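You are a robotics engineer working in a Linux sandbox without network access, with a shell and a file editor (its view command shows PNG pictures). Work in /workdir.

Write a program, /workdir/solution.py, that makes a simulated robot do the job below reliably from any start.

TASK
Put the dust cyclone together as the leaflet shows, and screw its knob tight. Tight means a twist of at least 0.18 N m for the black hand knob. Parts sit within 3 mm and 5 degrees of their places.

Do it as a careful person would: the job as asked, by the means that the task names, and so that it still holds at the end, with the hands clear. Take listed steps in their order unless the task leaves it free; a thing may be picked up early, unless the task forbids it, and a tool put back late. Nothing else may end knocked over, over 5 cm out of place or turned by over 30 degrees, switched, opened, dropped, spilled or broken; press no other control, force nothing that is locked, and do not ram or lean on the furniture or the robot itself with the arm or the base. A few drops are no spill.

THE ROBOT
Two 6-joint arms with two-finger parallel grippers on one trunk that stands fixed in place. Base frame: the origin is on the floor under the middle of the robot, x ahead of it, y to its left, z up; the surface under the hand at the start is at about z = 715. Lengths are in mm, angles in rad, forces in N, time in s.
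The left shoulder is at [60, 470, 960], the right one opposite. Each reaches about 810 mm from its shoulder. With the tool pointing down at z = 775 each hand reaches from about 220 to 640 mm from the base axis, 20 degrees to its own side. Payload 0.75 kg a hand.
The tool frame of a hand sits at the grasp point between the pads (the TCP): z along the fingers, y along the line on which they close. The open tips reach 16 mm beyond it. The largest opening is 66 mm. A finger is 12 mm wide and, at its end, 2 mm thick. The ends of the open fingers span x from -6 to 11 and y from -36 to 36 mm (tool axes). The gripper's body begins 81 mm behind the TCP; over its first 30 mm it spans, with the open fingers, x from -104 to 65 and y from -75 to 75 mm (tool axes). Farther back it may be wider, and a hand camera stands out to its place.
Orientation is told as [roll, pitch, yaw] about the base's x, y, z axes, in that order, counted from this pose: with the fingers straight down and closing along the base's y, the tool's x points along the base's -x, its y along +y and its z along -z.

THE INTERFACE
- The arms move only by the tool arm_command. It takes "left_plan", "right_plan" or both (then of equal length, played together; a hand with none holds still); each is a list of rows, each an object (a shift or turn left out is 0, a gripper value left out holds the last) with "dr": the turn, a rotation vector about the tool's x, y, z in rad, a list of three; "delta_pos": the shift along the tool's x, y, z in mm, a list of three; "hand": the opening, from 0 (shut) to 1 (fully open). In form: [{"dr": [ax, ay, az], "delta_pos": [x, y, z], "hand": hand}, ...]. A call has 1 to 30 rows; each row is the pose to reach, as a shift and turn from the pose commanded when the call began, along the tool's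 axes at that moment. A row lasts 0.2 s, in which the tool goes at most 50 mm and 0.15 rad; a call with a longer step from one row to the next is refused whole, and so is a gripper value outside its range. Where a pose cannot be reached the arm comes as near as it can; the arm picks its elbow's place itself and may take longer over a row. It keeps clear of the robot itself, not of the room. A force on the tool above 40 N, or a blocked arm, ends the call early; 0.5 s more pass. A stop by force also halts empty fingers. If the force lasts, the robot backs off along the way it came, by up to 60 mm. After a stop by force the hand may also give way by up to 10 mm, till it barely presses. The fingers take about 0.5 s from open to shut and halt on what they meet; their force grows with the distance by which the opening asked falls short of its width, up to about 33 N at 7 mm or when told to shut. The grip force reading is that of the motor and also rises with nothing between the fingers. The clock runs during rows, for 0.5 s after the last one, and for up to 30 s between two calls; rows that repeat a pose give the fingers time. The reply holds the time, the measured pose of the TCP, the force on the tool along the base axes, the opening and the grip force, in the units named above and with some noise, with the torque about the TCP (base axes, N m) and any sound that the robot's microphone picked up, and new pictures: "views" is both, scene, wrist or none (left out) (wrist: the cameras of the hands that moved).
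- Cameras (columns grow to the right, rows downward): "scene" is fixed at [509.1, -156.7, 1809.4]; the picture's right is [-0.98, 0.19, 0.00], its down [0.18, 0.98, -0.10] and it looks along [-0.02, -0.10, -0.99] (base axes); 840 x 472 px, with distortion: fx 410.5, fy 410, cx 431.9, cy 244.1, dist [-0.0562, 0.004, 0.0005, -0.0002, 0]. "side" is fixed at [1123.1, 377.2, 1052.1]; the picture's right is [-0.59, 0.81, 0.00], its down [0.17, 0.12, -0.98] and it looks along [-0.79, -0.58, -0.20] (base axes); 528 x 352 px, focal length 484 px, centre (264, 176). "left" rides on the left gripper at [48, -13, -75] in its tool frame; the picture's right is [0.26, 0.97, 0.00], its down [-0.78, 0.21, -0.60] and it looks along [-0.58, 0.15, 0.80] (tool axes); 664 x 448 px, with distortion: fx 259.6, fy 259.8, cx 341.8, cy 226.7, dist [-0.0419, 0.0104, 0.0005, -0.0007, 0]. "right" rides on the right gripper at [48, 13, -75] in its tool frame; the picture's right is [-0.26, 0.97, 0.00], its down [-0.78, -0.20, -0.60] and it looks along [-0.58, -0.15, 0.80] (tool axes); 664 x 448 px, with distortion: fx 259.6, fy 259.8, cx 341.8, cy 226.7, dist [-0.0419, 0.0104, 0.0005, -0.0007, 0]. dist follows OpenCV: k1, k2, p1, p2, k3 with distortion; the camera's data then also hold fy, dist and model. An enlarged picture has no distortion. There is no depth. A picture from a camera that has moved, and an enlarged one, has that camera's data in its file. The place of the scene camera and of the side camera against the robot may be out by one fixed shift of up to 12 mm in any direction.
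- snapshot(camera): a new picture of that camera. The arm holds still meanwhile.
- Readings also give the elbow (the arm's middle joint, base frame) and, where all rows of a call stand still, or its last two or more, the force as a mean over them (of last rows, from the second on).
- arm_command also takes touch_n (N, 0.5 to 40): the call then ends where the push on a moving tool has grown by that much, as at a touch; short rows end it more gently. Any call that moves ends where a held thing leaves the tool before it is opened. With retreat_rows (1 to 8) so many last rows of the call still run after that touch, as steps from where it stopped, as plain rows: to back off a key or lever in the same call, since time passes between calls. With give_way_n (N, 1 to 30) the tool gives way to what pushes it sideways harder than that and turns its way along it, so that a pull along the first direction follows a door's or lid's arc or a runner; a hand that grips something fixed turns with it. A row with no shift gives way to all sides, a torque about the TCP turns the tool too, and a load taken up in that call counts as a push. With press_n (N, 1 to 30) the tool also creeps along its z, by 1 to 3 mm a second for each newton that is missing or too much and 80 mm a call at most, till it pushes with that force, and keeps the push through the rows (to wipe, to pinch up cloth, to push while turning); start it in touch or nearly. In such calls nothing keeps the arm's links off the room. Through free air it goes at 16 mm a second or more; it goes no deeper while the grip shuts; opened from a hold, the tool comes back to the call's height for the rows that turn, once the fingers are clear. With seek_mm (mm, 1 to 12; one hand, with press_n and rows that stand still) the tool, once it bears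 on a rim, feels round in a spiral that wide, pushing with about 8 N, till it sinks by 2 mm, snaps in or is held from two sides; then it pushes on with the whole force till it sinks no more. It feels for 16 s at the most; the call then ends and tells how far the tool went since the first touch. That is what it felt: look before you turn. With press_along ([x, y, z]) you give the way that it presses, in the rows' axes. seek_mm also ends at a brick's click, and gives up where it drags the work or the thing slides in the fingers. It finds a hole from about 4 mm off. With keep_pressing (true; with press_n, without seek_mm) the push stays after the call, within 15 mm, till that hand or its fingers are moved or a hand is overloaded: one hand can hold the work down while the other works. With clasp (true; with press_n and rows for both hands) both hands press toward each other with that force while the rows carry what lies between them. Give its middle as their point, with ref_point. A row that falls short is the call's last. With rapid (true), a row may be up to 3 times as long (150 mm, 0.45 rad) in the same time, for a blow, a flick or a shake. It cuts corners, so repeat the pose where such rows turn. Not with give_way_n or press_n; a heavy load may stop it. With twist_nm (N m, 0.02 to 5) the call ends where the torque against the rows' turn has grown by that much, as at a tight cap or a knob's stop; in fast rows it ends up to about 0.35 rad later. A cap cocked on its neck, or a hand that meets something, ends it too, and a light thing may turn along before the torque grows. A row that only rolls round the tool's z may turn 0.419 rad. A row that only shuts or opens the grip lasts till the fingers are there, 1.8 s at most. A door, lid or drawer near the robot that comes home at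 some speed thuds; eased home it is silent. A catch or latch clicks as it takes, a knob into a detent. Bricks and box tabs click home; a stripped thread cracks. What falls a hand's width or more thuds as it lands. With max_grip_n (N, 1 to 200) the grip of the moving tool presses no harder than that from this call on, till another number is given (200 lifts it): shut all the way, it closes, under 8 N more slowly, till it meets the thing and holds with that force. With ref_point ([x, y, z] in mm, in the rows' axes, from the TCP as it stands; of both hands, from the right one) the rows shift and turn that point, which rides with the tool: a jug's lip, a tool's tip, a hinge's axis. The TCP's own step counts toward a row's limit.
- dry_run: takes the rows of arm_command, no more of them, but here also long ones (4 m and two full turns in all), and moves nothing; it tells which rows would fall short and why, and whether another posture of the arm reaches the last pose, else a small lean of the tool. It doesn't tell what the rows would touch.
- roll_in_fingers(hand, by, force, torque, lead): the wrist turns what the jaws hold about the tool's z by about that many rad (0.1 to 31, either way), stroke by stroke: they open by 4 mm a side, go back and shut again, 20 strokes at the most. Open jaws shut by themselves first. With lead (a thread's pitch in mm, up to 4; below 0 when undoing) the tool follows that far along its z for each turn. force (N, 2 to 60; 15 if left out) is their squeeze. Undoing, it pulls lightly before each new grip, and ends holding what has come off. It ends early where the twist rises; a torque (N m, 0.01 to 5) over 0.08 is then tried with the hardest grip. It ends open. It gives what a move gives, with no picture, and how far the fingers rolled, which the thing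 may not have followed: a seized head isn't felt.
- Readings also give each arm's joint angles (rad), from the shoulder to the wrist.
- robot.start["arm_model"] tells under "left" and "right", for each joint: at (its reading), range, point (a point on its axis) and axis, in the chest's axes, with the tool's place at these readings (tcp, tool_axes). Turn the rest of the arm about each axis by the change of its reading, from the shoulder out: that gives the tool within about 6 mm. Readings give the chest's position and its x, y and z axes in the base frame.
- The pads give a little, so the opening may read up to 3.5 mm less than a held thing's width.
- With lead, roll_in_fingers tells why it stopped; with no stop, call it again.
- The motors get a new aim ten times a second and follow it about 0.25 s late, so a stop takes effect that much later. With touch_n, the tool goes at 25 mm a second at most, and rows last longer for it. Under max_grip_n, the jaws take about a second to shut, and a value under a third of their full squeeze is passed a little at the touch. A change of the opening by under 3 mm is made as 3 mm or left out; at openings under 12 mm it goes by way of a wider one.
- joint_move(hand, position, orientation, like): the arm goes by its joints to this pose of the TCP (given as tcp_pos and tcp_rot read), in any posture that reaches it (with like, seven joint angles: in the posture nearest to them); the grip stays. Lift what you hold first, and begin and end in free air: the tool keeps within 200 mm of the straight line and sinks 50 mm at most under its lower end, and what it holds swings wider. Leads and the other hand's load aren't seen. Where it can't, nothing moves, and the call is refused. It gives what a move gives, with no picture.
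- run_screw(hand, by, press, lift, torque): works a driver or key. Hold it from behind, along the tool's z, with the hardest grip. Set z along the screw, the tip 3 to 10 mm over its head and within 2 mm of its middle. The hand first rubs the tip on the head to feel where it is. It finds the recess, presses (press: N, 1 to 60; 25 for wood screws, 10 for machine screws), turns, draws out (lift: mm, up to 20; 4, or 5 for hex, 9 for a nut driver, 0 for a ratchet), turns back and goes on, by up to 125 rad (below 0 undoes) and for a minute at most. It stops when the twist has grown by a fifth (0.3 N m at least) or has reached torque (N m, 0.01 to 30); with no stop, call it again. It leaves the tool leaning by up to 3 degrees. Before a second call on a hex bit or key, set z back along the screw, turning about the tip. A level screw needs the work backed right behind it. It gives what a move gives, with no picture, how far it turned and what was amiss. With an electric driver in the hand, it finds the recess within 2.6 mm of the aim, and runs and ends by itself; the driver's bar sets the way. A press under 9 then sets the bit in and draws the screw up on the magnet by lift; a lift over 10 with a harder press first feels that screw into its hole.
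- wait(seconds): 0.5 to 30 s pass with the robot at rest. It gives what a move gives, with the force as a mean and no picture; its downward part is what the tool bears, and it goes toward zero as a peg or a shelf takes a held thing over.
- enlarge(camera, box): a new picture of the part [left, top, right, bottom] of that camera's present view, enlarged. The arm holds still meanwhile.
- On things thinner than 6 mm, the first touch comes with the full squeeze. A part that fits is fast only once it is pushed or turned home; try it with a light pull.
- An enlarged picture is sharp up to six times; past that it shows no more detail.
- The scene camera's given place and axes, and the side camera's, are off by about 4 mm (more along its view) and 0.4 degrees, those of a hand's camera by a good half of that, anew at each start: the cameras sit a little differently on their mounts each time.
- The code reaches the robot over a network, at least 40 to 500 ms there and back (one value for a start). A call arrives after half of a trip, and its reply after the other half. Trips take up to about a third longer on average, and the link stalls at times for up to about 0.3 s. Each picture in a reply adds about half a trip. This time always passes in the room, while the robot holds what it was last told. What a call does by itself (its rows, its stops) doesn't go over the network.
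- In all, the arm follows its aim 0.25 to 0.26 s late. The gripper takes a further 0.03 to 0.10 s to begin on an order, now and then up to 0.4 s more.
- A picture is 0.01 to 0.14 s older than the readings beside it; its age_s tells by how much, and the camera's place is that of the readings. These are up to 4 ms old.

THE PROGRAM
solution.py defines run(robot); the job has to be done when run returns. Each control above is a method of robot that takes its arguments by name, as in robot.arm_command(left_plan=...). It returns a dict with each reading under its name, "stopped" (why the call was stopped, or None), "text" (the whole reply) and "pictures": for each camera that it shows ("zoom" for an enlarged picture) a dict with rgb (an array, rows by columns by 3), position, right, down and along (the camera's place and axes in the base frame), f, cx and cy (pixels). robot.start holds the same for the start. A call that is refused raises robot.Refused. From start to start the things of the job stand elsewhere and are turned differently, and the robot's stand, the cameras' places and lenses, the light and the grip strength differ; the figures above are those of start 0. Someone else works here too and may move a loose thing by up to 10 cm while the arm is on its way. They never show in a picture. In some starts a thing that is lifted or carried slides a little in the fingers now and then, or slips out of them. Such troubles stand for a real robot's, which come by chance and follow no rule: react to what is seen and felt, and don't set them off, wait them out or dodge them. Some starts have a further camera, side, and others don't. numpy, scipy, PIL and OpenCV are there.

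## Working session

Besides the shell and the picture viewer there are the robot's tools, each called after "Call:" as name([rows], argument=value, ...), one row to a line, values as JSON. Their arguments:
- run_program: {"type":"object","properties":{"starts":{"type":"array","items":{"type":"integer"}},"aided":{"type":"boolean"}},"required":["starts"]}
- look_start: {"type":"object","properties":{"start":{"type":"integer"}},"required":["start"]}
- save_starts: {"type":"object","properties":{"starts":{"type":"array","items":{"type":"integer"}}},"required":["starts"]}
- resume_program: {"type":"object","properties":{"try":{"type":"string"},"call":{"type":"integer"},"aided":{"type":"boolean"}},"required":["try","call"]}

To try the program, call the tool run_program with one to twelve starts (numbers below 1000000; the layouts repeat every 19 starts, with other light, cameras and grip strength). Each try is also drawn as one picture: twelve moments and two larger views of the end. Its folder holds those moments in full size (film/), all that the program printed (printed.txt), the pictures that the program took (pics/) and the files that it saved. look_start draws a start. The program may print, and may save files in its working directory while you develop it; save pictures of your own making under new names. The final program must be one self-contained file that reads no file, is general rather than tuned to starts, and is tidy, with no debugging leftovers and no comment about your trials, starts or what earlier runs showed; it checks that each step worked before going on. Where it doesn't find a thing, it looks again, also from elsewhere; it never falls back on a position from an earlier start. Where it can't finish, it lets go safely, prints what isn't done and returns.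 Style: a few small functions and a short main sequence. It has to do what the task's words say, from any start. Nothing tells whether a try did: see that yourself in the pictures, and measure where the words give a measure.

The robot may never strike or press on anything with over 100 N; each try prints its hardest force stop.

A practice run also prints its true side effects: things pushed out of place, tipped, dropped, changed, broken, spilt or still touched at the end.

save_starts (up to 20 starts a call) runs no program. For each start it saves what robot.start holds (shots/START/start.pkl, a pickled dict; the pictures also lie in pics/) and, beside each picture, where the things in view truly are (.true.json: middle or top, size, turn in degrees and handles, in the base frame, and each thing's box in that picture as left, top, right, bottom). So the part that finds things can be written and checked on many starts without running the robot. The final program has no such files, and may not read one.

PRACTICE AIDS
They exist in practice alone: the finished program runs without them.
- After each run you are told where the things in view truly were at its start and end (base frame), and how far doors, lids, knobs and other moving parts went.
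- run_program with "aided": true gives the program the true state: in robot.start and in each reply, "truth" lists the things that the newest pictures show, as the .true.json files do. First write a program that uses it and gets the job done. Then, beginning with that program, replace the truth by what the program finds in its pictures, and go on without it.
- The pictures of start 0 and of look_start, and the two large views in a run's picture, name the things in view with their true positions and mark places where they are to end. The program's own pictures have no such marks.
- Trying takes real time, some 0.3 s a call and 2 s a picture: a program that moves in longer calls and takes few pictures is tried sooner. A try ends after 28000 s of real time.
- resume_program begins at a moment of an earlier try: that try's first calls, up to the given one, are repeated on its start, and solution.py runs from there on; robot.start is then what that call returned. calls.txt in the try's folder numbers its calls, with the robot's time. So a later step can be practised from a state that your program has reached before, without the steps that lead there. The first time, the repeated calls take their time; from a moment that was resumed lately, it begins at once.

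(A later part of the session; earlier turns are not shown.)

View /workdir/tmp/a.png

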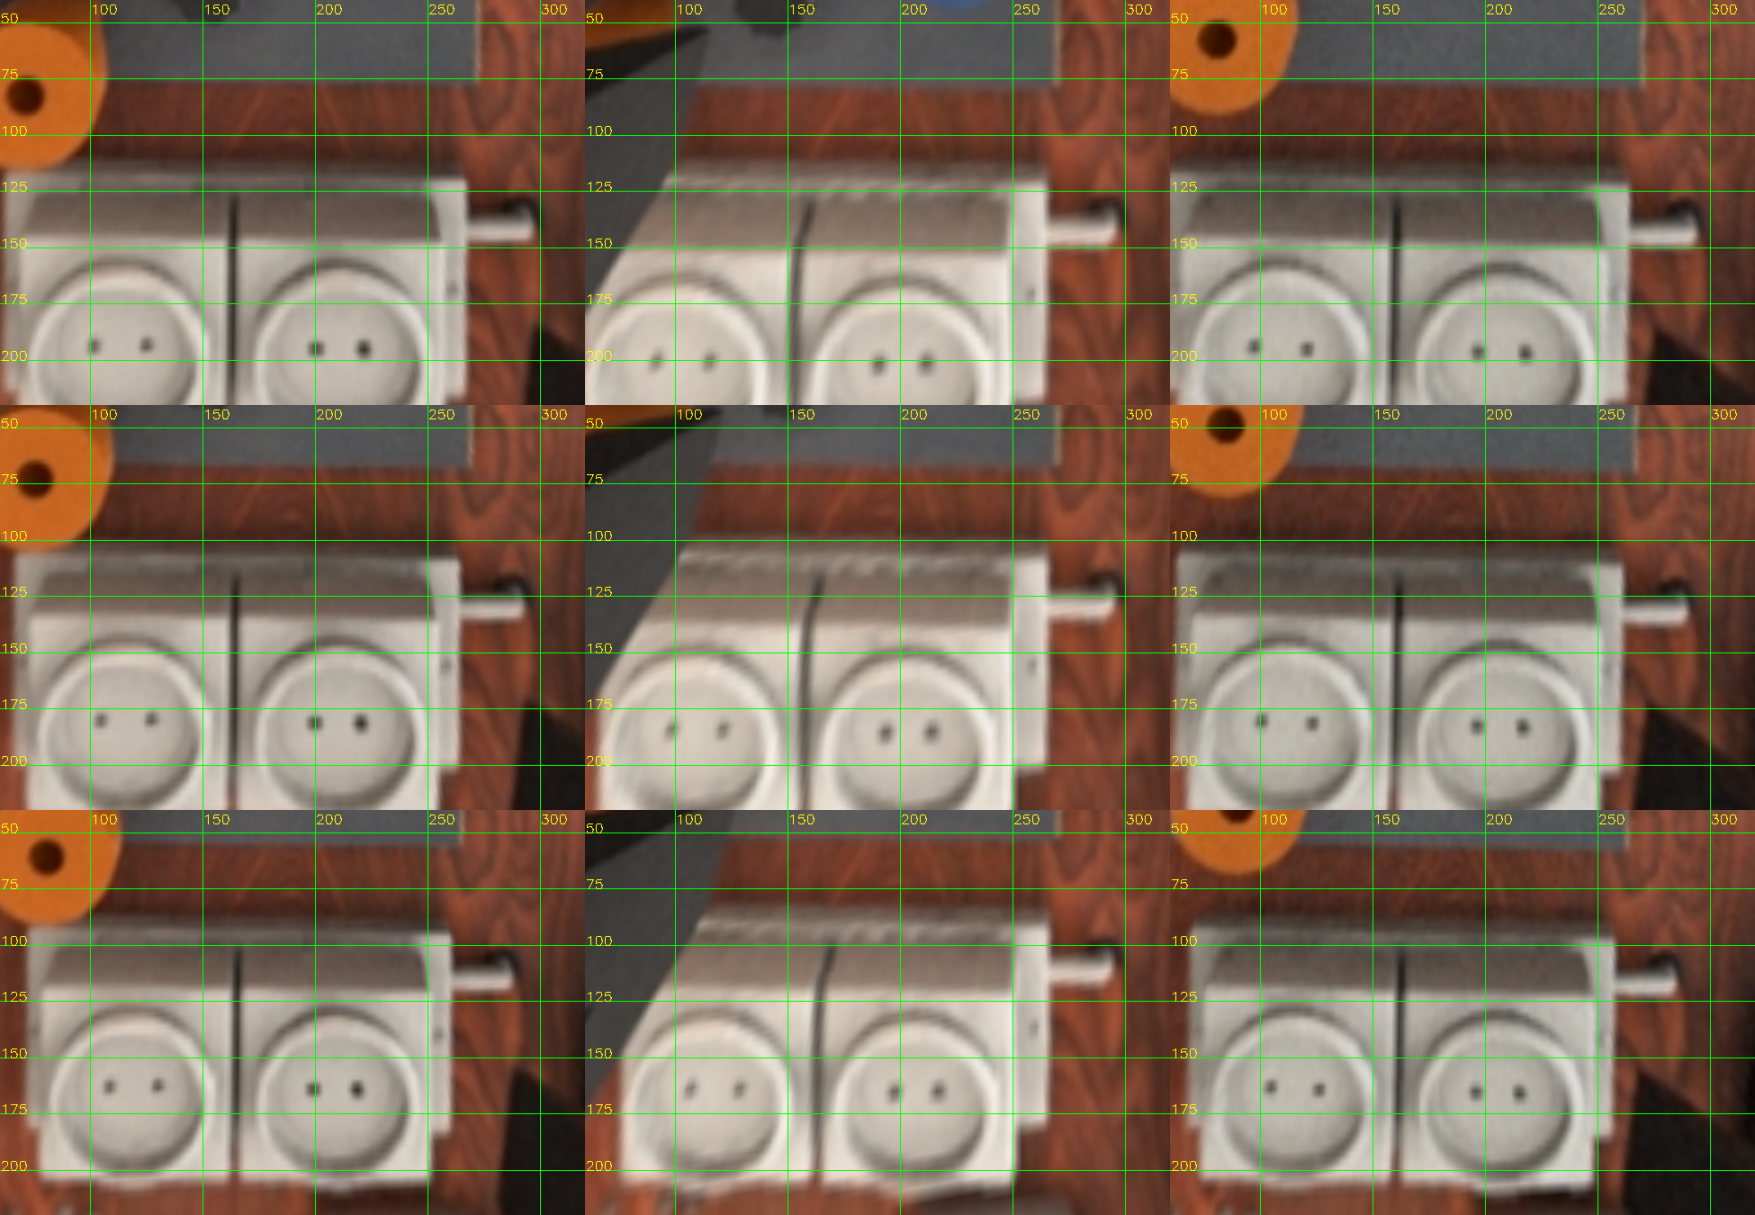

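```bash
cd /workdir && cat src/a_geometry.py src/b_shapes.py
```

```text
"""Puts the dust cyclone together: cone, filter, sleeve and dome on the foot's post, then the knob.

Lengths are in mm and angles in rad; a pose is a 4 x 4 matrix in the base frame. Every part is a
solid of revolution whose pose is found by fitting its outline to a hand camera's picture.
"""
import itertools
from dataclasses import dataclass

import cv2
import numpy as np
from scipy.spatial.transform import Rotation

X, Y, Z = np.eye(3)
TABLE, BOARD = 715.0, 727.0  # heights of the table top and of the job board


class Trouble(Exception):
    """A step did not work and may be tried again."""


class Failure(Exception):
    """The job cannot be finished."""


# ---------------------------------------------------------------- geometry

def unit(v):
    return v / np.linalg.norm(v, axis=-1, keepdims=True)


def pose(place=(0, 0, 0), turn=(0, 0, 0)):
    """The pose with this origin and this rotation vector or matrix."""
    turn, T = np.array(turn, float), np.eye(4)
    T[:3, :3], T[:3, 3] = turn if turn.ndim == 2 else cv2.Rodrigues(turn)[0], place
    return T


def apply(T, points):
    return np.asarray(points) @ T[:3, :3].T + T[:3, 3]


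def rotvec(T):
    return Rotation.from_matrix(T[:3, :3]).as_rotvec()


def between(A, B):
    """B as seen from A."""
    return np.linalg.inv(A) @ B


def turned(T, turn, pivot):
    """T turned about a point of the base frame."""
    return pose(pivot, turn) @ pose(-np.asarray(pivot)) @ T


def aligned(T, like):
    """T spun about its own axis till it faces as the other pose does."""
    R = between(T, like)
    return T @ pose(turn=np.arctan2(R[1, 0] - R[0, 1], R[0, 0] + R[1, 1]) * Z)


def lean(T):
    return np.arccos(np.clip(T[2, 2], -1, 1))


def gap(A, B):
    return np.linalg.norm(A[:3, 3] - B[:3, 3])


# ---------------------------------------------------------------- the parts

SHARP, SMOOTH, LOBED = range(3)  # kinds of corner in a section: only the smooth one shows no rim
ROUND = np.radians(np.arange(0, 360, 2))


def ring(radius, height, kind, angles):
    radius = radius + (.72 * np.cos(9 * angles) if kind == LOBED else 0)
    return np.stack(np.broadcast_arrays(radius * np.cos(angles), radius * np.sin(angles), height), -1)


class Shape:
    """A solid of revolution about z. A section is a loop of corners (radius, height, kind)."""

    def __init__(self, sections, solids=None):
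        self.sections = [np.array([(*c, SHARP)[:3] for c in s], float) for s in sections]
        self.solids = self.sections if solids is None else solids
        self.radius, self.height = np.concatenate(self.sections)[:, :2].max(0)
        self.inside = np.zeros((1500, 300), np.uint8)  # the section at 5 cells a millimetre
        for solid in self.solids:
            cv2.fillPoly(self.inside, [np.int32((np.array(solid)[:, :2] + [0, 140]) * 80)], 1, shift=4)
        self.inside = cv2.erode(self.inside, np.ones((3, 3), np.uint8))
        rims, self.walls = [], []
        for section in self.sections:
            for (r, h, kind), above in zip(section, np.roll(section, -1, 0)):
                if r > 0 and kind != SMOOTH:
                    count = int(np.clip(3 * r, 20, 90)) * (2 if kind == LOBED else 1)
                    rims.append(ring(r, h, kind, np.linspace(0, 2 * np.pi, count, False)[:, None] + [0, .01]))
                if above[1] > h + 1.5 and min(r, above[0]) > 0:
                    low = ring(r, h, kind, ROUND)
                    rise = ring(*above, ROUND) - low
                    self.walls.append((low, rise, np.cross(low - ring(r, h, kind, ROUND - .035), rise)))
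        self.rim_lines = np.concatenate(rims)

    def distance(self, points):
        """How far points lie outside the shape, with its hollows and undercuts filled."""
        r, h = np.concatenate(self.sections)[:, :2].T
        out, up = np.hypot(points[..., :1], points[..., 1:2]), points[..., 2:]
        return np.hypot(np.maximum(out - r, 0), up - np.clip(up, 0, h)).min(-1)

    def lowest(self, T):
        """The height of the shape's lowest point in this pose."""
        r, h = np.concatenate(self.sections)[:, :2].T
        return T[2, 3] + np.min(h * np.cos(lean(T)) - r * np.sin(lean(T)))

    def rims(self, T):
        """Points on all of the shape's rims."""
        return apply(T, np.concatenate([ring(*corner, ROUND[::8]) for corner in np.concatenate(self.sections)]))

    def edges(self, eye):
        """Points on the rims and silhouettes that an eye sees, and a neighbour along the edge of each."""
        lines = [self.rim_lines]
        for low, rise, normals in self.walls:
            facing = (normals * (eye - low)).sum(1) > 0
            share = (np.arange(1, rise[0, 2] - .5, 2)[:, None] / rise[0, 2] + [0, .01])[..., None]
            lines += [low[k] + share * rise[k] for k in np.flatnonzero(facing != np.roll(facing, 1))]
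        lines = np.concatenate(lines)
        ray = lines[:, :1] + unit(eye - lines[:, :1]) * np.arange(.7, 130, 1.5)[:, None]
        column = np.minimum(np.hypot(ray[..., 0], ray[..., 1]) * 5 + .5, 299).astype(int)
        row = np.clip(ray[..., 2] * 5 + 700.5, 0, 1499).astype(int)
        return lines[~self.inside[row, column].any(1)]


@dataclass(eq=False)
class Part:
    """A part of the cyclone. Heights on the post are those of its underside over the board."""
    name: str
    shape: Shape
    width: float = 0  # between the fingers
    grip: float = 0  # how high up the pads hold it
    mouth: float = 0  # how high up its narrow opening begins
    narrow: float = 0  # where that opening meets the stack
    release: float = 0  # where it is let go
    seat: float = 0  # where it comes to rest
    seen: float = .52  # the share of its outline that a picture has to bear out
    pose: np.ndarray = None  # where it was last known to be
    lost: bool = True


FOOT = Shape([[(0, 0), (46, 0), (46, 32.8), (42.1, 32.8, 1), (42.1, 40), (40.9, 41.3), (38.3, 41.3), (38.3, 5),
               (7.1, 5), (7.1, 104.8), (3.9, 108), (3.9, 137.4, 1), (3, 140), (0, 140)]])
CONE = Shape([[(7.35, 0), (17.1, 0), (17.1, 3, 1), (27, 32, 1), (27, 44), (7.35, 44)]])
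FILTER = Shape([[(7.4, 0), (23.5, 0), (23.5, 2.8), (22.8, 2.8, 1), (22.8, 49.2, 1), (23.5, 49.2), (23.5, 51.3),
                 (22.8, 52), (8.4, 52), (7.4, 50)]])
SLEEVE = Shape([[(24, 0), (27, 0), (27, 52), (24.65, 52), (24, 49.7)]])
DOME = Shape([[(42.6, 0, 1), (46, 0), (46, 68), (24, 80), (24, 94), (4.55, 94), (4.55, 80, 1), (23, 79, 1),
               (42.6, 66, 1)]], solids=[[(4.55, 80), (24, 80), (24, 94), (4.55, 94)]])
KNOB = Shape([[(5.45, 0), (11, 0), (11, 6.8), (16.15, 6.8, 2), (16.15, 18.9, 2), (14.35, 20.6, 2), (0, 20.6), (0, 15),
               (4.4, 15, 1), (4.4, 1)]])


def make_parts():
    """The parts in the leaflet's order."""
    return [Part("cone", CONE, 54, 40, 0, 140, 18, 5.5), Part("filter", FILTER, 46, 42, 0, 140, 50, 49),
            Part("sleeve", SLEEVE, 54, 42, 0, 101, 50, 49), Part("dome", DOME, 48, 89, 80, 60, 33, 33),
            Part("knob", KNOB, 33, 14, 0, 140, 134, 135)]


def stack_shape(parts):
    """The foot with these parts seated on it."""
    def raised(loops, by):
        return [np.array(loop) + np.array([0, by, 0])[:len(loop[0])] for loop in loops]

    return Shape(FOOT.sections + [s for p in parts for s in raised(p.shape.sections, p.seat)],
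                 FOOT.solids + [s for p in parts for s in raised(p.shape.solids, p.seat)])
```

```bash
cd /workdir && cat src/c_vision.py src/d_arm.py
```

```text
# ---------------------------------------------------------------- seeing

SEEN, SURE = .52, .62  # the shares of an outline that have to be borne out

# Straight edges of a finger in the tool frame, with y counted from half the opening.
FINGER = np.array([[(-2.7, .4, 17.1), (7.4, .4, 17.1)], [(-2.7, .4, 17.1), (-23.3, 6, -41)],
                   [(7.4, .4, 17.1), (17.9, 5.5, -36)], [(1.2, 2.1, -1.3), (-13.2, 6, -41)],
                   [(1.2, 2.1, -1.3), (8.1, 5.5, -36)], [(7.4, 1.8, 17.1), (17.9, 25.5, -36)]])


def finger_edges(width):
    edges = FINGER + width / 2 * Y
    return np.array([edges, edges * [1, -1, 1]])


def camera_pose(picture):
    return pose(picture["position"], np.c_[picture["right"], picture["down"], picture["along"]])


def project(lens, points):
    """Pixels of points that are given in the camera's frame."""
    xy = points[..., :2] / np.maximum(points[..., 2:], 1)
    k1, k2 = lens.get("dist", (0, 0))[:2]
    r2 = (xy ** 2).sum(-1, keepdims=True)
    return xy * (1 + k1 * r2 + k2 * r2 ** 2) * [lens["f"], lens.get("fy", lens["f"])] + [lens["cx"], lens["cy"]]


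def sample(image, pixels):
    return cv2.remap(image, np.float32(pixels), None, cv2.INTER_LINEAR, borderMode=cv2.BORDER_REPLICATE)


def doubled(normals):
    """Directions as vectors at twice their angle, so that opposite ones are alike."""
    return np.stack([normals[..., 0] ** 2 - normals[..., 1] ** 2, 2 * normals[..., 0] * normals[..., 1]], -1)


def reduced(picture, factor):
    """An enlarged picture made smaller by a factor."""
    rgb = cv2.resize(np.float32(picture["rgb"]), None, fx=factor, fy=factor, interpolation=cv2.INTER_AREA)
    middle = {c: (picture[c] + .5) * factor - .5 for c in ("cx", "cy")}
    return dict(picture, rgb=rgb, f=picture["f"] * factor, **middle)


class View:
    """A hand camera's picture with the true poses of the camera and the tool."""

    def __init__(self, picture, camera, tool, width=None):
        self.lens, self.camera, self.tool = picture, camera, tool
        self.rgb = np.float32(picture["rgb"])
        self.log = cv2.GaussianBlur(np.log(self.rgb + 25), (0, 0), .8)
        self.fields = {}
        self.free = np.zeros(self.rgb.shape[:2], np.uint8)  # where no finger and no border is
        self.free[3:-3, 3:-3] = 1
        for finger in finger_edges(width) if width is not None else ():
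            corners = np.r_[finger[:, 0], finger[:, 1], finger[:, 1] * 1.4 - finger[:, 0] * .4]
            hull = cv2.convexHull(np.int32(self.pixels(apply(tool, corners))))
            cv2.fillConvexPoly(self.free, hull, 0)
            cv2.polylines(self.free, [hull], True, 0, 7)

    def pixels(self, points):
        return project(self.lens, (points - self.camera[:3, 3]) @ self.camera[:3, :3])

    def scale(self, point):
        """Pixels a millimetre at this point."""
        return self.lens["f"] / ((point - self.camera[:3, 3]) @ self.camera[:3, 2])

    def shows(self, pixels):
        column, row = np.int32(np.clip(pixels, 0, np.array(self.free.shape[::-1]) - 1)).T
        return self.free[row, column] > 0

    def trace(self, lines):
        """The points of these edges that are in sight, their pixels and the edges' normals there."""
        pixels = self.pixels(lines)
        seen = self.shows(pixels[:, 0])
        return lines[seen, 0], pixels[seen, 0], unit(pixels[seen, 1] - pixels[seen, 0])[:, ::-1] * [-1, 1]

    def outline(self, shape, T):
        return self.trace(apply(T, shape.edges(between(T, self.camera)[:3, 3])))

    def field(self, shrink):
        """Where edges run and which way, in the picture made smaller by a factor."""
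        if shrink not in self.fields:
            small = cv2.resize(self.log, None, fx=1 / shrink, fy=1 / shrink, interpolation=cv2.INTER_AREA)
            gradient = np.stack([cv2.Sobel(small, -1, 1, 0), cv2.Sobel(small, -1, 0, 1)], -1) / 8
            strength = (gradient ** 2).sum((2, 3))[..., None] + .025 ** 2
            self.fields[shrink] = cv2.GaussianBlur(doubled(gradient).sum(2) / strength, (0, 0), .8)
        return self.fields[shrink]

    def nearest_edges(self, pixels, normals, spread):
        """For each pixel, how far along its normal the likeliest edge lies, and how clear that is."""
        steps = np.arange(-int(2.5 * spread) - 3, int(2.5 * spread) + 4)
        across = pixels[:, None] + normals[:, None] * steps[:, None]
        strips = np.array([sample(self.log, across + normals[:, None, ::-1] * [k, -k]) for k in (-3, -1, 1, 3)])
        slopes = (strips[:, :, 2:] - strips[:, :, :-2]) / 2
        slope = np.linalg.norm(slopes.mean(0), axis=2)
        unevenness = slopes.var(0).sum(2)[:, 1:-1]
        before, here, after = slope[:, :-2], slope[:, 1:-1], slope[:, 2:]
        peak = (here >= before) & (here > after)
        offset = steps[2:-2] + peak * (before - after) / (2 * np.minimum(before + after - 2 * here, -1e-9))
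        clear = peak * here ** 2 / (here ** 2 + 3 * unevenness + .015 ** 2)
        best = np.arange(len(pixels)), np.argmax(clear * np.exp(-.5 * (offset / spread) ** 2), 1)
        return offset[best], clear[best]


def search(view, shape, T, reach):
    """Slides the outline over the picture by up to reach mm: the best score and its pose, at the same height."""
    points, pixels, normals = view.outline(shape, T)
    if len(points) < 30:
        return 0, T
    middle, eye = points.mean(0), view.camera[:3, 3]
    shrink = max(1, round(.7 * view.scale(middle)))
    margin = int(reach * view.scale(middle) / shrink) + 1
    cells = np.int32((pixels + .5) / shrink)
    (left, top), (width, height) = cells.min(0), np.ptp(cells, axis=0) + 1
    stencil = np.zeros((height, width, 2), np.float32)
    np.add.at(stencil, (cells[:, 1] - top, cells[:, 0] - left), doubled(normals) / (len(cells) + 20))
    field = cv2.copyMakeBorder(view.field(shrink), margin, margin + 1, margin, margin + 1, cv2.BORDER_CONSTANT)
    scores = cv2.matchTemplate(field[top:top + height + 2 * margin, left:left + width + 2 * margin], stencil,
                               cv2.TM_CCORR)
    _, score, _, best = cv2.minMaxLoc(scores)
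    ray = middle - eye + view.camera[:3, :2] @ (np.array(best) - margin) * shrink / view.scale(middle)
    return score, pose(eye - middle + ray * (middle - eye)[2] / ray[2]) @ T


def fit(view, shape, T, upright=False):
    """Pulls the outline onto the picture's edges: the share of it that is borne out, and the pose."""
    for spread in (5, 4, 3, 2, 2, 1.5, 1.5):
        points, pixels, normals = view.outline(shape, T)
        if len(points) < 30:
            return 0, T
        offset, clear = view.nearest_edges(pixels, normals, spread)
        middle = points.mean(0)
        motions = [X, Y, Z] + [np.cross(axis, points - middle) / 50 for axis in (X, Y, Z)]
        effect = np.stack([((view.pixels(points + m / 10) - pixels) * normals).sum(1) * 10 for m in motions], 1)
        damping, step = np.diag([.01] * 3 + [1e9 if upright else .1] * 2 + [.1]), np.zeros(6)
        for _ in range(5):
            weight = clear / (1 + (2 * (offset - effect @ step) / spread) ** 2) ** 2
            step = np.linalg.solve(effect.T * weight @ effect + damping, effect.T @ (weight * offset))
        T = pose(step[:3]) @ turned(T, step[3:] / 50, middle)
    return np.mean(clear / (1 + ((offset - effect @ step) / .9) ** 4)), T


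def locate(view, shape, T, reach, sway=0, upright=False):
    """The quality and pose of a shape that lies within reach mm and sway rad of T."""
    middle = apply(T, shape.height / 2 * Z)
    ray = unit(middle - view.camera[:3, 3])
    sways = np.linspace(-sway, sway, 2 * int(np.ceil(sway * shape.height / 5)) + 1)
    depths = np.linspace(-1, 1, 2 * int(np.ceil(min(reach, 12) / 4)) + 1) * min(reach, 12)
    spins = np.radians(np.arange(0, 40, 8)) if shape is KNOB else [0]
    guesses = [pose(ray * depth) @ turned(T, T[:3, :2] @ (a, b), middle) @ pose(turn=spin * Z)
               for a, b, depth, spin in itertools.product(sways, sways, depths, spins)]
    found = sorted((search(view, shape, guess, reach) for guess in guesses), key=lambda f: -f[0])
    found = sorted((search(view, shape, guess, 3) for _, guess in found[:12]), key=lambda f: -f[0])
    return max((fit(view, shape, guess, upright) for _, guess in found[:5]), key=lambda f: f[0])


def recognise(view, shape, T, reach):
    """As locate, but a shape that only half fits is also tried leaning."""
    found = locate(view, shape, T, reach)
    if .3 < found[0] < SURE:
        found = max(found, locate(view, shape, T, reach, .4), key=lambda f: f[0])
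    return found


def mount_error(view, width):
    """How far the camera sits from its stated place on the tool, told by where it sees the fingers."""
    ends = finger_edges(width).reshape(-1, 1, 2, 3)
    share = (np.linspace(.1, .9, 14)[:, None] + [0, .01])[..., None]
    lines = (ends[:, :, :1] * (1 - share) + ends[:, :, 1:] * share).reshape(-1, 2, 3)
    error = np.zeros(3)
    for step, count in ((1, 9), (.25, 4)):
        points, _, normals = view.trace(apply(view.tool, lines - error))
        shifts = step * np.array(list(itertools.product(range(-count, count + 1), repeat=3)))
        pixels = view.pixels(points - (shifts @ view.tool[:3, :3].T)[:, None])
        shrink = 2 if step == 1 else 1
        scores = (sample(view.field(shrink), (pixels + .5) / shrink - .5) * doubled(normals)).sum((1, 2))
        error = error + shifts[scores.argmax()]
    return error



def candidates(view, shape, turns, area, level):
    """The likeliest poses of a shape that rests, turned in one of these ways, on a level within an area."""
    found = []
    for x, y, turn in itertools.product(*(np.arange(low + 25, high + 25, 50) for low, high in area), turns):
        T = pose((x, y, 0), turn) @ pose(-shape.height / 2 * Z)
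        T = pose((level - shape.lowest(T)) * Z) @ T
        if view.shows(view.pixels(shape.rims(T)[::7])).mean() > .5:
            found.append(search(view, shape, T, 30))
    found = sorted(found, key=lambda f: -f[0])[:30]
    best = []
    for _, T in sorted((search(view, shape, T, 10) for _, T in found), key=lambda f: -f[0]):
        if all(gap(T, other) > 20 for other in best):
            best.append(T)
    return best[:4]

# ---------------------------------------------------------------- the arms

UPPER_ARM, FOREARM, HAND, CRANK = 305.9, 300.0, 199.7, .1959
FRICTION = np.array([4.5, 11, 7, 4, 3, 5]) / 1000  # how far each joint trails its aim
REACH = 598.0  # the longest stretch from shoulder to wrist that is used
OPEN = 66.0
GRIP = np.array([2.4, 0, 10])  # the middle of the pads, in the tool frame


class Arm:
    """An arm whose joint offsets and camera mount are worked out from its own pictures."""

    def __init__(self, robot, side):
        self.robot, self.side, self.sign = robot, side, 1 if side == "right" else -1
        model = robot.start["arm_model"][side]
        self.shoulder = np.add(model["point"][1], robot.start["chest position"])
        self.limits = np.delete(model["range"], 2, 0).T
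        self.offsets, self.sightings, self.parked = np.zeros(6), [], False
        self.held = None  # the pose of a held part in the tool frame
        self.read(robot.start)
        self.aim = self.joints.copy()
        self.lens = robot.start["pictures"][side]
        view = View(self.lens, camera_pose(self.lens), self.pose)
        self.stated_mount = between(self.pose, view.camera)
        self.mount = pose(mount_error(view, self.width)) @ self.stated_mount

    def forward(self, q):
        swing, pitch = pose(self.shoulder, self.sign * q[0] * Z), pose(turn=(q[1] + CRANK) * Y)
        wrist = swing @ pitch @ pose(UPPER_ARM * Z, (q[2] - CRANK) * Y) @ pose(FOREARM * Z, self.sign * q[3] * Z)
        return wrist @ pose(turn=q[4] * Y) @ pose(HAND * Z, self.sign * q[5] * Z)

    def stretch(self, T):
        """The distance from the shoulder to the wrist."""
        return np.linalg.norm(apply(T, -HAND * Z) - self.shoulder)

    def inverse(self, T):
        x, y, z = apply(T, -HAND * Z) - self.shoulder
        bend = np.arccos(np.clip((self.stretch(T) ** 2 - UPPER_ARM ** 2 - FOREARM ** 2)
                                 / (2 * UPPER_ARM * FOREARM), -1, 1))
        upper = np.arctan2(np.hypot(x, y), z) - np.arctan2(FOREARM * np.sin(bend), UPPER_ARM + FOREARM * np.cos(bend))
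        swing = np.arctan2(y, x)
        R = between(pose(turn=swing * Z) @ pose(turn=(upper + bend) * Y), T)
        wrist = np.arctan2(R[1, 2], R[0, 2]), np.arccos(np.clip(R[2, 2], -1, 1)), np.arctan2(R[2, 1], -R[2, 0])
        return np.array([swing, upper - CRANK, bend + CRANK, *wrist]) * [self.sign, 1, 1, self.sign, 1, self.sign]

    def strain(self, T):
        """A cost that grows toward the ends of the arm's reach and of its joints' ranges."""
        q, stretch = self.inverse(T), self.stretch(T)
        if stretch > REACH or (np.abs(q - self.limits.mean(0)) > np.ptp(self.limits, axis=0) / 2 - .15).any():
            return np.inf
        return np.exp((stretch - 590) / 12) + .1 * (q[3] ** 2 + q[5] ** 2) + np.exp((.45 - q[4]) * 8)

    def levers(self, q, point):
        """How a point of the tool moves with each joint."""
        moved = [apply(self.forward(q + turn), point) for turn in np.eye(6) / 1000]
        return (moved - apply(self.forward(q), point)).T * 1000

    def read(self, reply):
        """Takes in a reply. The finely told place of the tool sharpens the coarsely told joints."""
        q = np.delete(reply[self.side + "_joint angles"], 2)
        J, miss = self.levers(q, np.zeros(3)), reply[self.side + "_tcp_pos"] - self.forward(q)[:3, 3]
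        self.joints = q + J.T @ np.linalg.solve(J @ J.T + 250 ** 2 * np.eye(3), miss)
        self.width, self.reply = reply[self.side + "_width"], reply

    @property
    def pose(self):
        return self.forward(self.joints + self.offsets)

    def look(self, shape=None, T=None, margin=0):
        """A picture from the hand's camera: all of it, or enlarged round a shape."""
        if shape is None:
            picture = self.robot.snapshot(camera=self.side)["pictures"][self.side]
        else:
            points = shape.rims(between(self.pose @ self.mount, T))
            depth = max(points[:, 2].mean(), 50)
            pixels, pad = project(self.lens, points), margin * self.lens["f"] / depth
            size = np.array(self.lens["rgb"].shape[1::-1])
            low = np.clip(pixels.min(0) - pad, 0, size - 60)
            high = np.clip(pixels.max(0) + pad, low + 60, size)
            picture = self.robot.enlarge(camera=self.side, box=[int(v) for v in (*low, *high)])["pictures"]["zoom"]
            picture = reduced(picture, min(1, 4 * depth / picture["f"]))
        self.joints = self.inverse(camera_pose(picture) @ np.linalg.inv(self.stated_mount))
        return View(picture, self.pose @ self.mount, self.pose, self.width)

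    def command(self, path, **options):
        """Sends the aim through these poses."""
        start = self.forward(self.aim)
        steps = [between(start, T) for T in path]
        rows = [{"delta_pos": T[:3, 3].tolist(), "dr": rotvec(T).tolist()} for T in steps]
        self.read(self.robot.arm_command(**{self.side + "_plan": rows}, **options))
        self.aim = self.inverse(path[-1])
        if self.reply["stopped"]:
            self.aim = self.joints
            raise Trouble(f"the {self.side} arm was stopped: {self.reply['stopped']}")

    def ease(self):
        """In free air the aim lies no farther from the joints than their friction allows."""
        self.aim = self.joints + np.clip(self.aim - self.joints, -1.3 * FRICTION, 1.3 * FRICTION)

    def turn_joints(self, change, speed=15, **options):
        """One straight move to these joint angles, with the aim put ahead by each joint's friction."""
        start = self.forward(self.aim)
        end = self.forward(self.joints + change + FRICTION * np.clip(change / .001, -1, 1))
        shift, turn = end[:3, 3] - start[:3, 3], rotvec(between(start, end))
        count = int(min(max(np.linalg.norm(shift) / speed, np.linalg.norm(turn) / .1), 29)) + 1
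        self.command([pose(shift * s) @ start @ pose(turn=turn * s) for s in np.arange(1, count + 1) / count],
                     **options)

    def step(self, goal, speed=15, **options):
        change = self.inverse(goal) - self.joints - self.offsets
        self.turn_joints(change * (np.abs(change) > .0015), speed, **options)
        self.ease()

    def move(self, goal, within=4.0, point=GRIP, speed=15, tries=8):
        """Moves in free air till a point of the tool is at its goal; the height counts half."""
        for _ in range(tries):
            self.step(goal, speed)
            if np.linalg.norm((apply(self.pose, point) - apply(goal, point)) * [1, 1, .5]) < within:
                break

    def roll(self, angle, speed, **options):
        """Turns the last joint alone to this angle; tells whether the turn was resisted on the way."""
        change = (angle - self.aim[5]) * np.eye(6)[5]
        count = int(abs(change[5]) / speed) + 1
        rows = [{"dr": [0, 0, self.sign * change[5] / count * (k + 1)]} for k in range(count)]
        self.read(self.robot.arm_command(**{self.side + "_plan": rows}, **options))
        self.aim = self.joints if self.reply["stopped"] else self.aim + change
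        return bool(self.reply["stopped"])

    def rise(self, height):
        if self.pose[2, 3] < height - 10:
            self.move(self.within_reach(pose((height - self.pose[2, 3]) * Z) @ self.pose), 15, speed=20)

    def travel(self, goal, height, within=4):
        """A long move by the joints, with the tool no lower than a height on the way."""
        def raised(T):
            return pose(max(0, height - T[2, 3]) * Z) @ T

        self.rise(height)
        start, end = self.aim, self.inverse(self.within_reach(raised(goal))) - self.offsets
        count = int(max(np.abs(end - start).sum() / .13, np.abs(end - start)[:3].max() / .05)) + 2
        path = [self.forward(start + (end - start) * (1 - np.cos(np.pi * s)) / 4 + (end - start) * s / 2)
                for s in np.arange(1, count + 1) / count]
        floor = np.linspace(self.forward(start)[2, 3], path[-1][2, 3], count + 1)[1:]
        path = [self.within_reach(pose(max(0, z - T[2, 3]) * Z) @ T, 603) for T, z in zip(path, floor)]
        for first in range(0, count, 20):
            self.command(path[first:first + 20])
        self.ease()
        self.move(goal, within, speed=25)

    def within_reach(self, T, limit=595):
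        """T drawn in toward the shoulder, level, as far as the arm's length asks."""
        out = apply(T, -HAND * Z) - self.shoulder
        excess = np.hypot(*out[:2]) - np.sqrt(limit ** 2 - out[2] ** 2)
        return pose(-max(0, excess) * unit(out * [1, 1, 0])) @ T

    def holds(self, part):
        return abs(self.width - part.width) < 4

    def fingers(self, width, force=200):
        rows = [{"hand": float(np.clip(width / OPEN, 0, 1))}] * 2
        self.read(self.robot.arm_command(**{self.side + "_plan": rows}, max_grip_n=force))


def calibrate(arms):
    """Finds the joint offsets with which all sightings show the foot upright, on the board and in one place."""
    def foot(arm, offsets, joints, seen):
        T = arm.forward(joints + offsets) @ seen
        return np.r_[apply(T, 100 * Z), 200 * T[:2, 2]]

    for _ in range(3):
        rows, wanted = [np.diag([30] * 12 + [0, 0, .5])], [np.r_[-30 * arms[0].offsets, -30 * arms[1].offsets, 0, 0, 0]]
        for k, arm in enumerate(arms):
            for sighting in arm.sightings:
                now, row = foot(arm, arm.offsets, *sighting), np.zeros((5, 15))
                row[:, 6 * k:6 * k + 6] = np.transpose([foot(arm, arm.offsets + d / 1000, *sighting) - now
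                                                        for d in np.eye(6)]) * 1000
                row[:3, 12:] = -np.eye(3)
                rows.append(row)
                wanted.append(np.array([0, 0, BOARD + 100, 0, 0]) - now)
        change = np.linalg.lstsq(np.concatenate(rows), np.concatenate(wanted), rcond=None)[0]
        for k, arm in enumerate(arms):
            arm.offsets = arm.offsets + change[6 * k:6 * k + 6]
    return pose(change[12:] + BOARD * Z)
```

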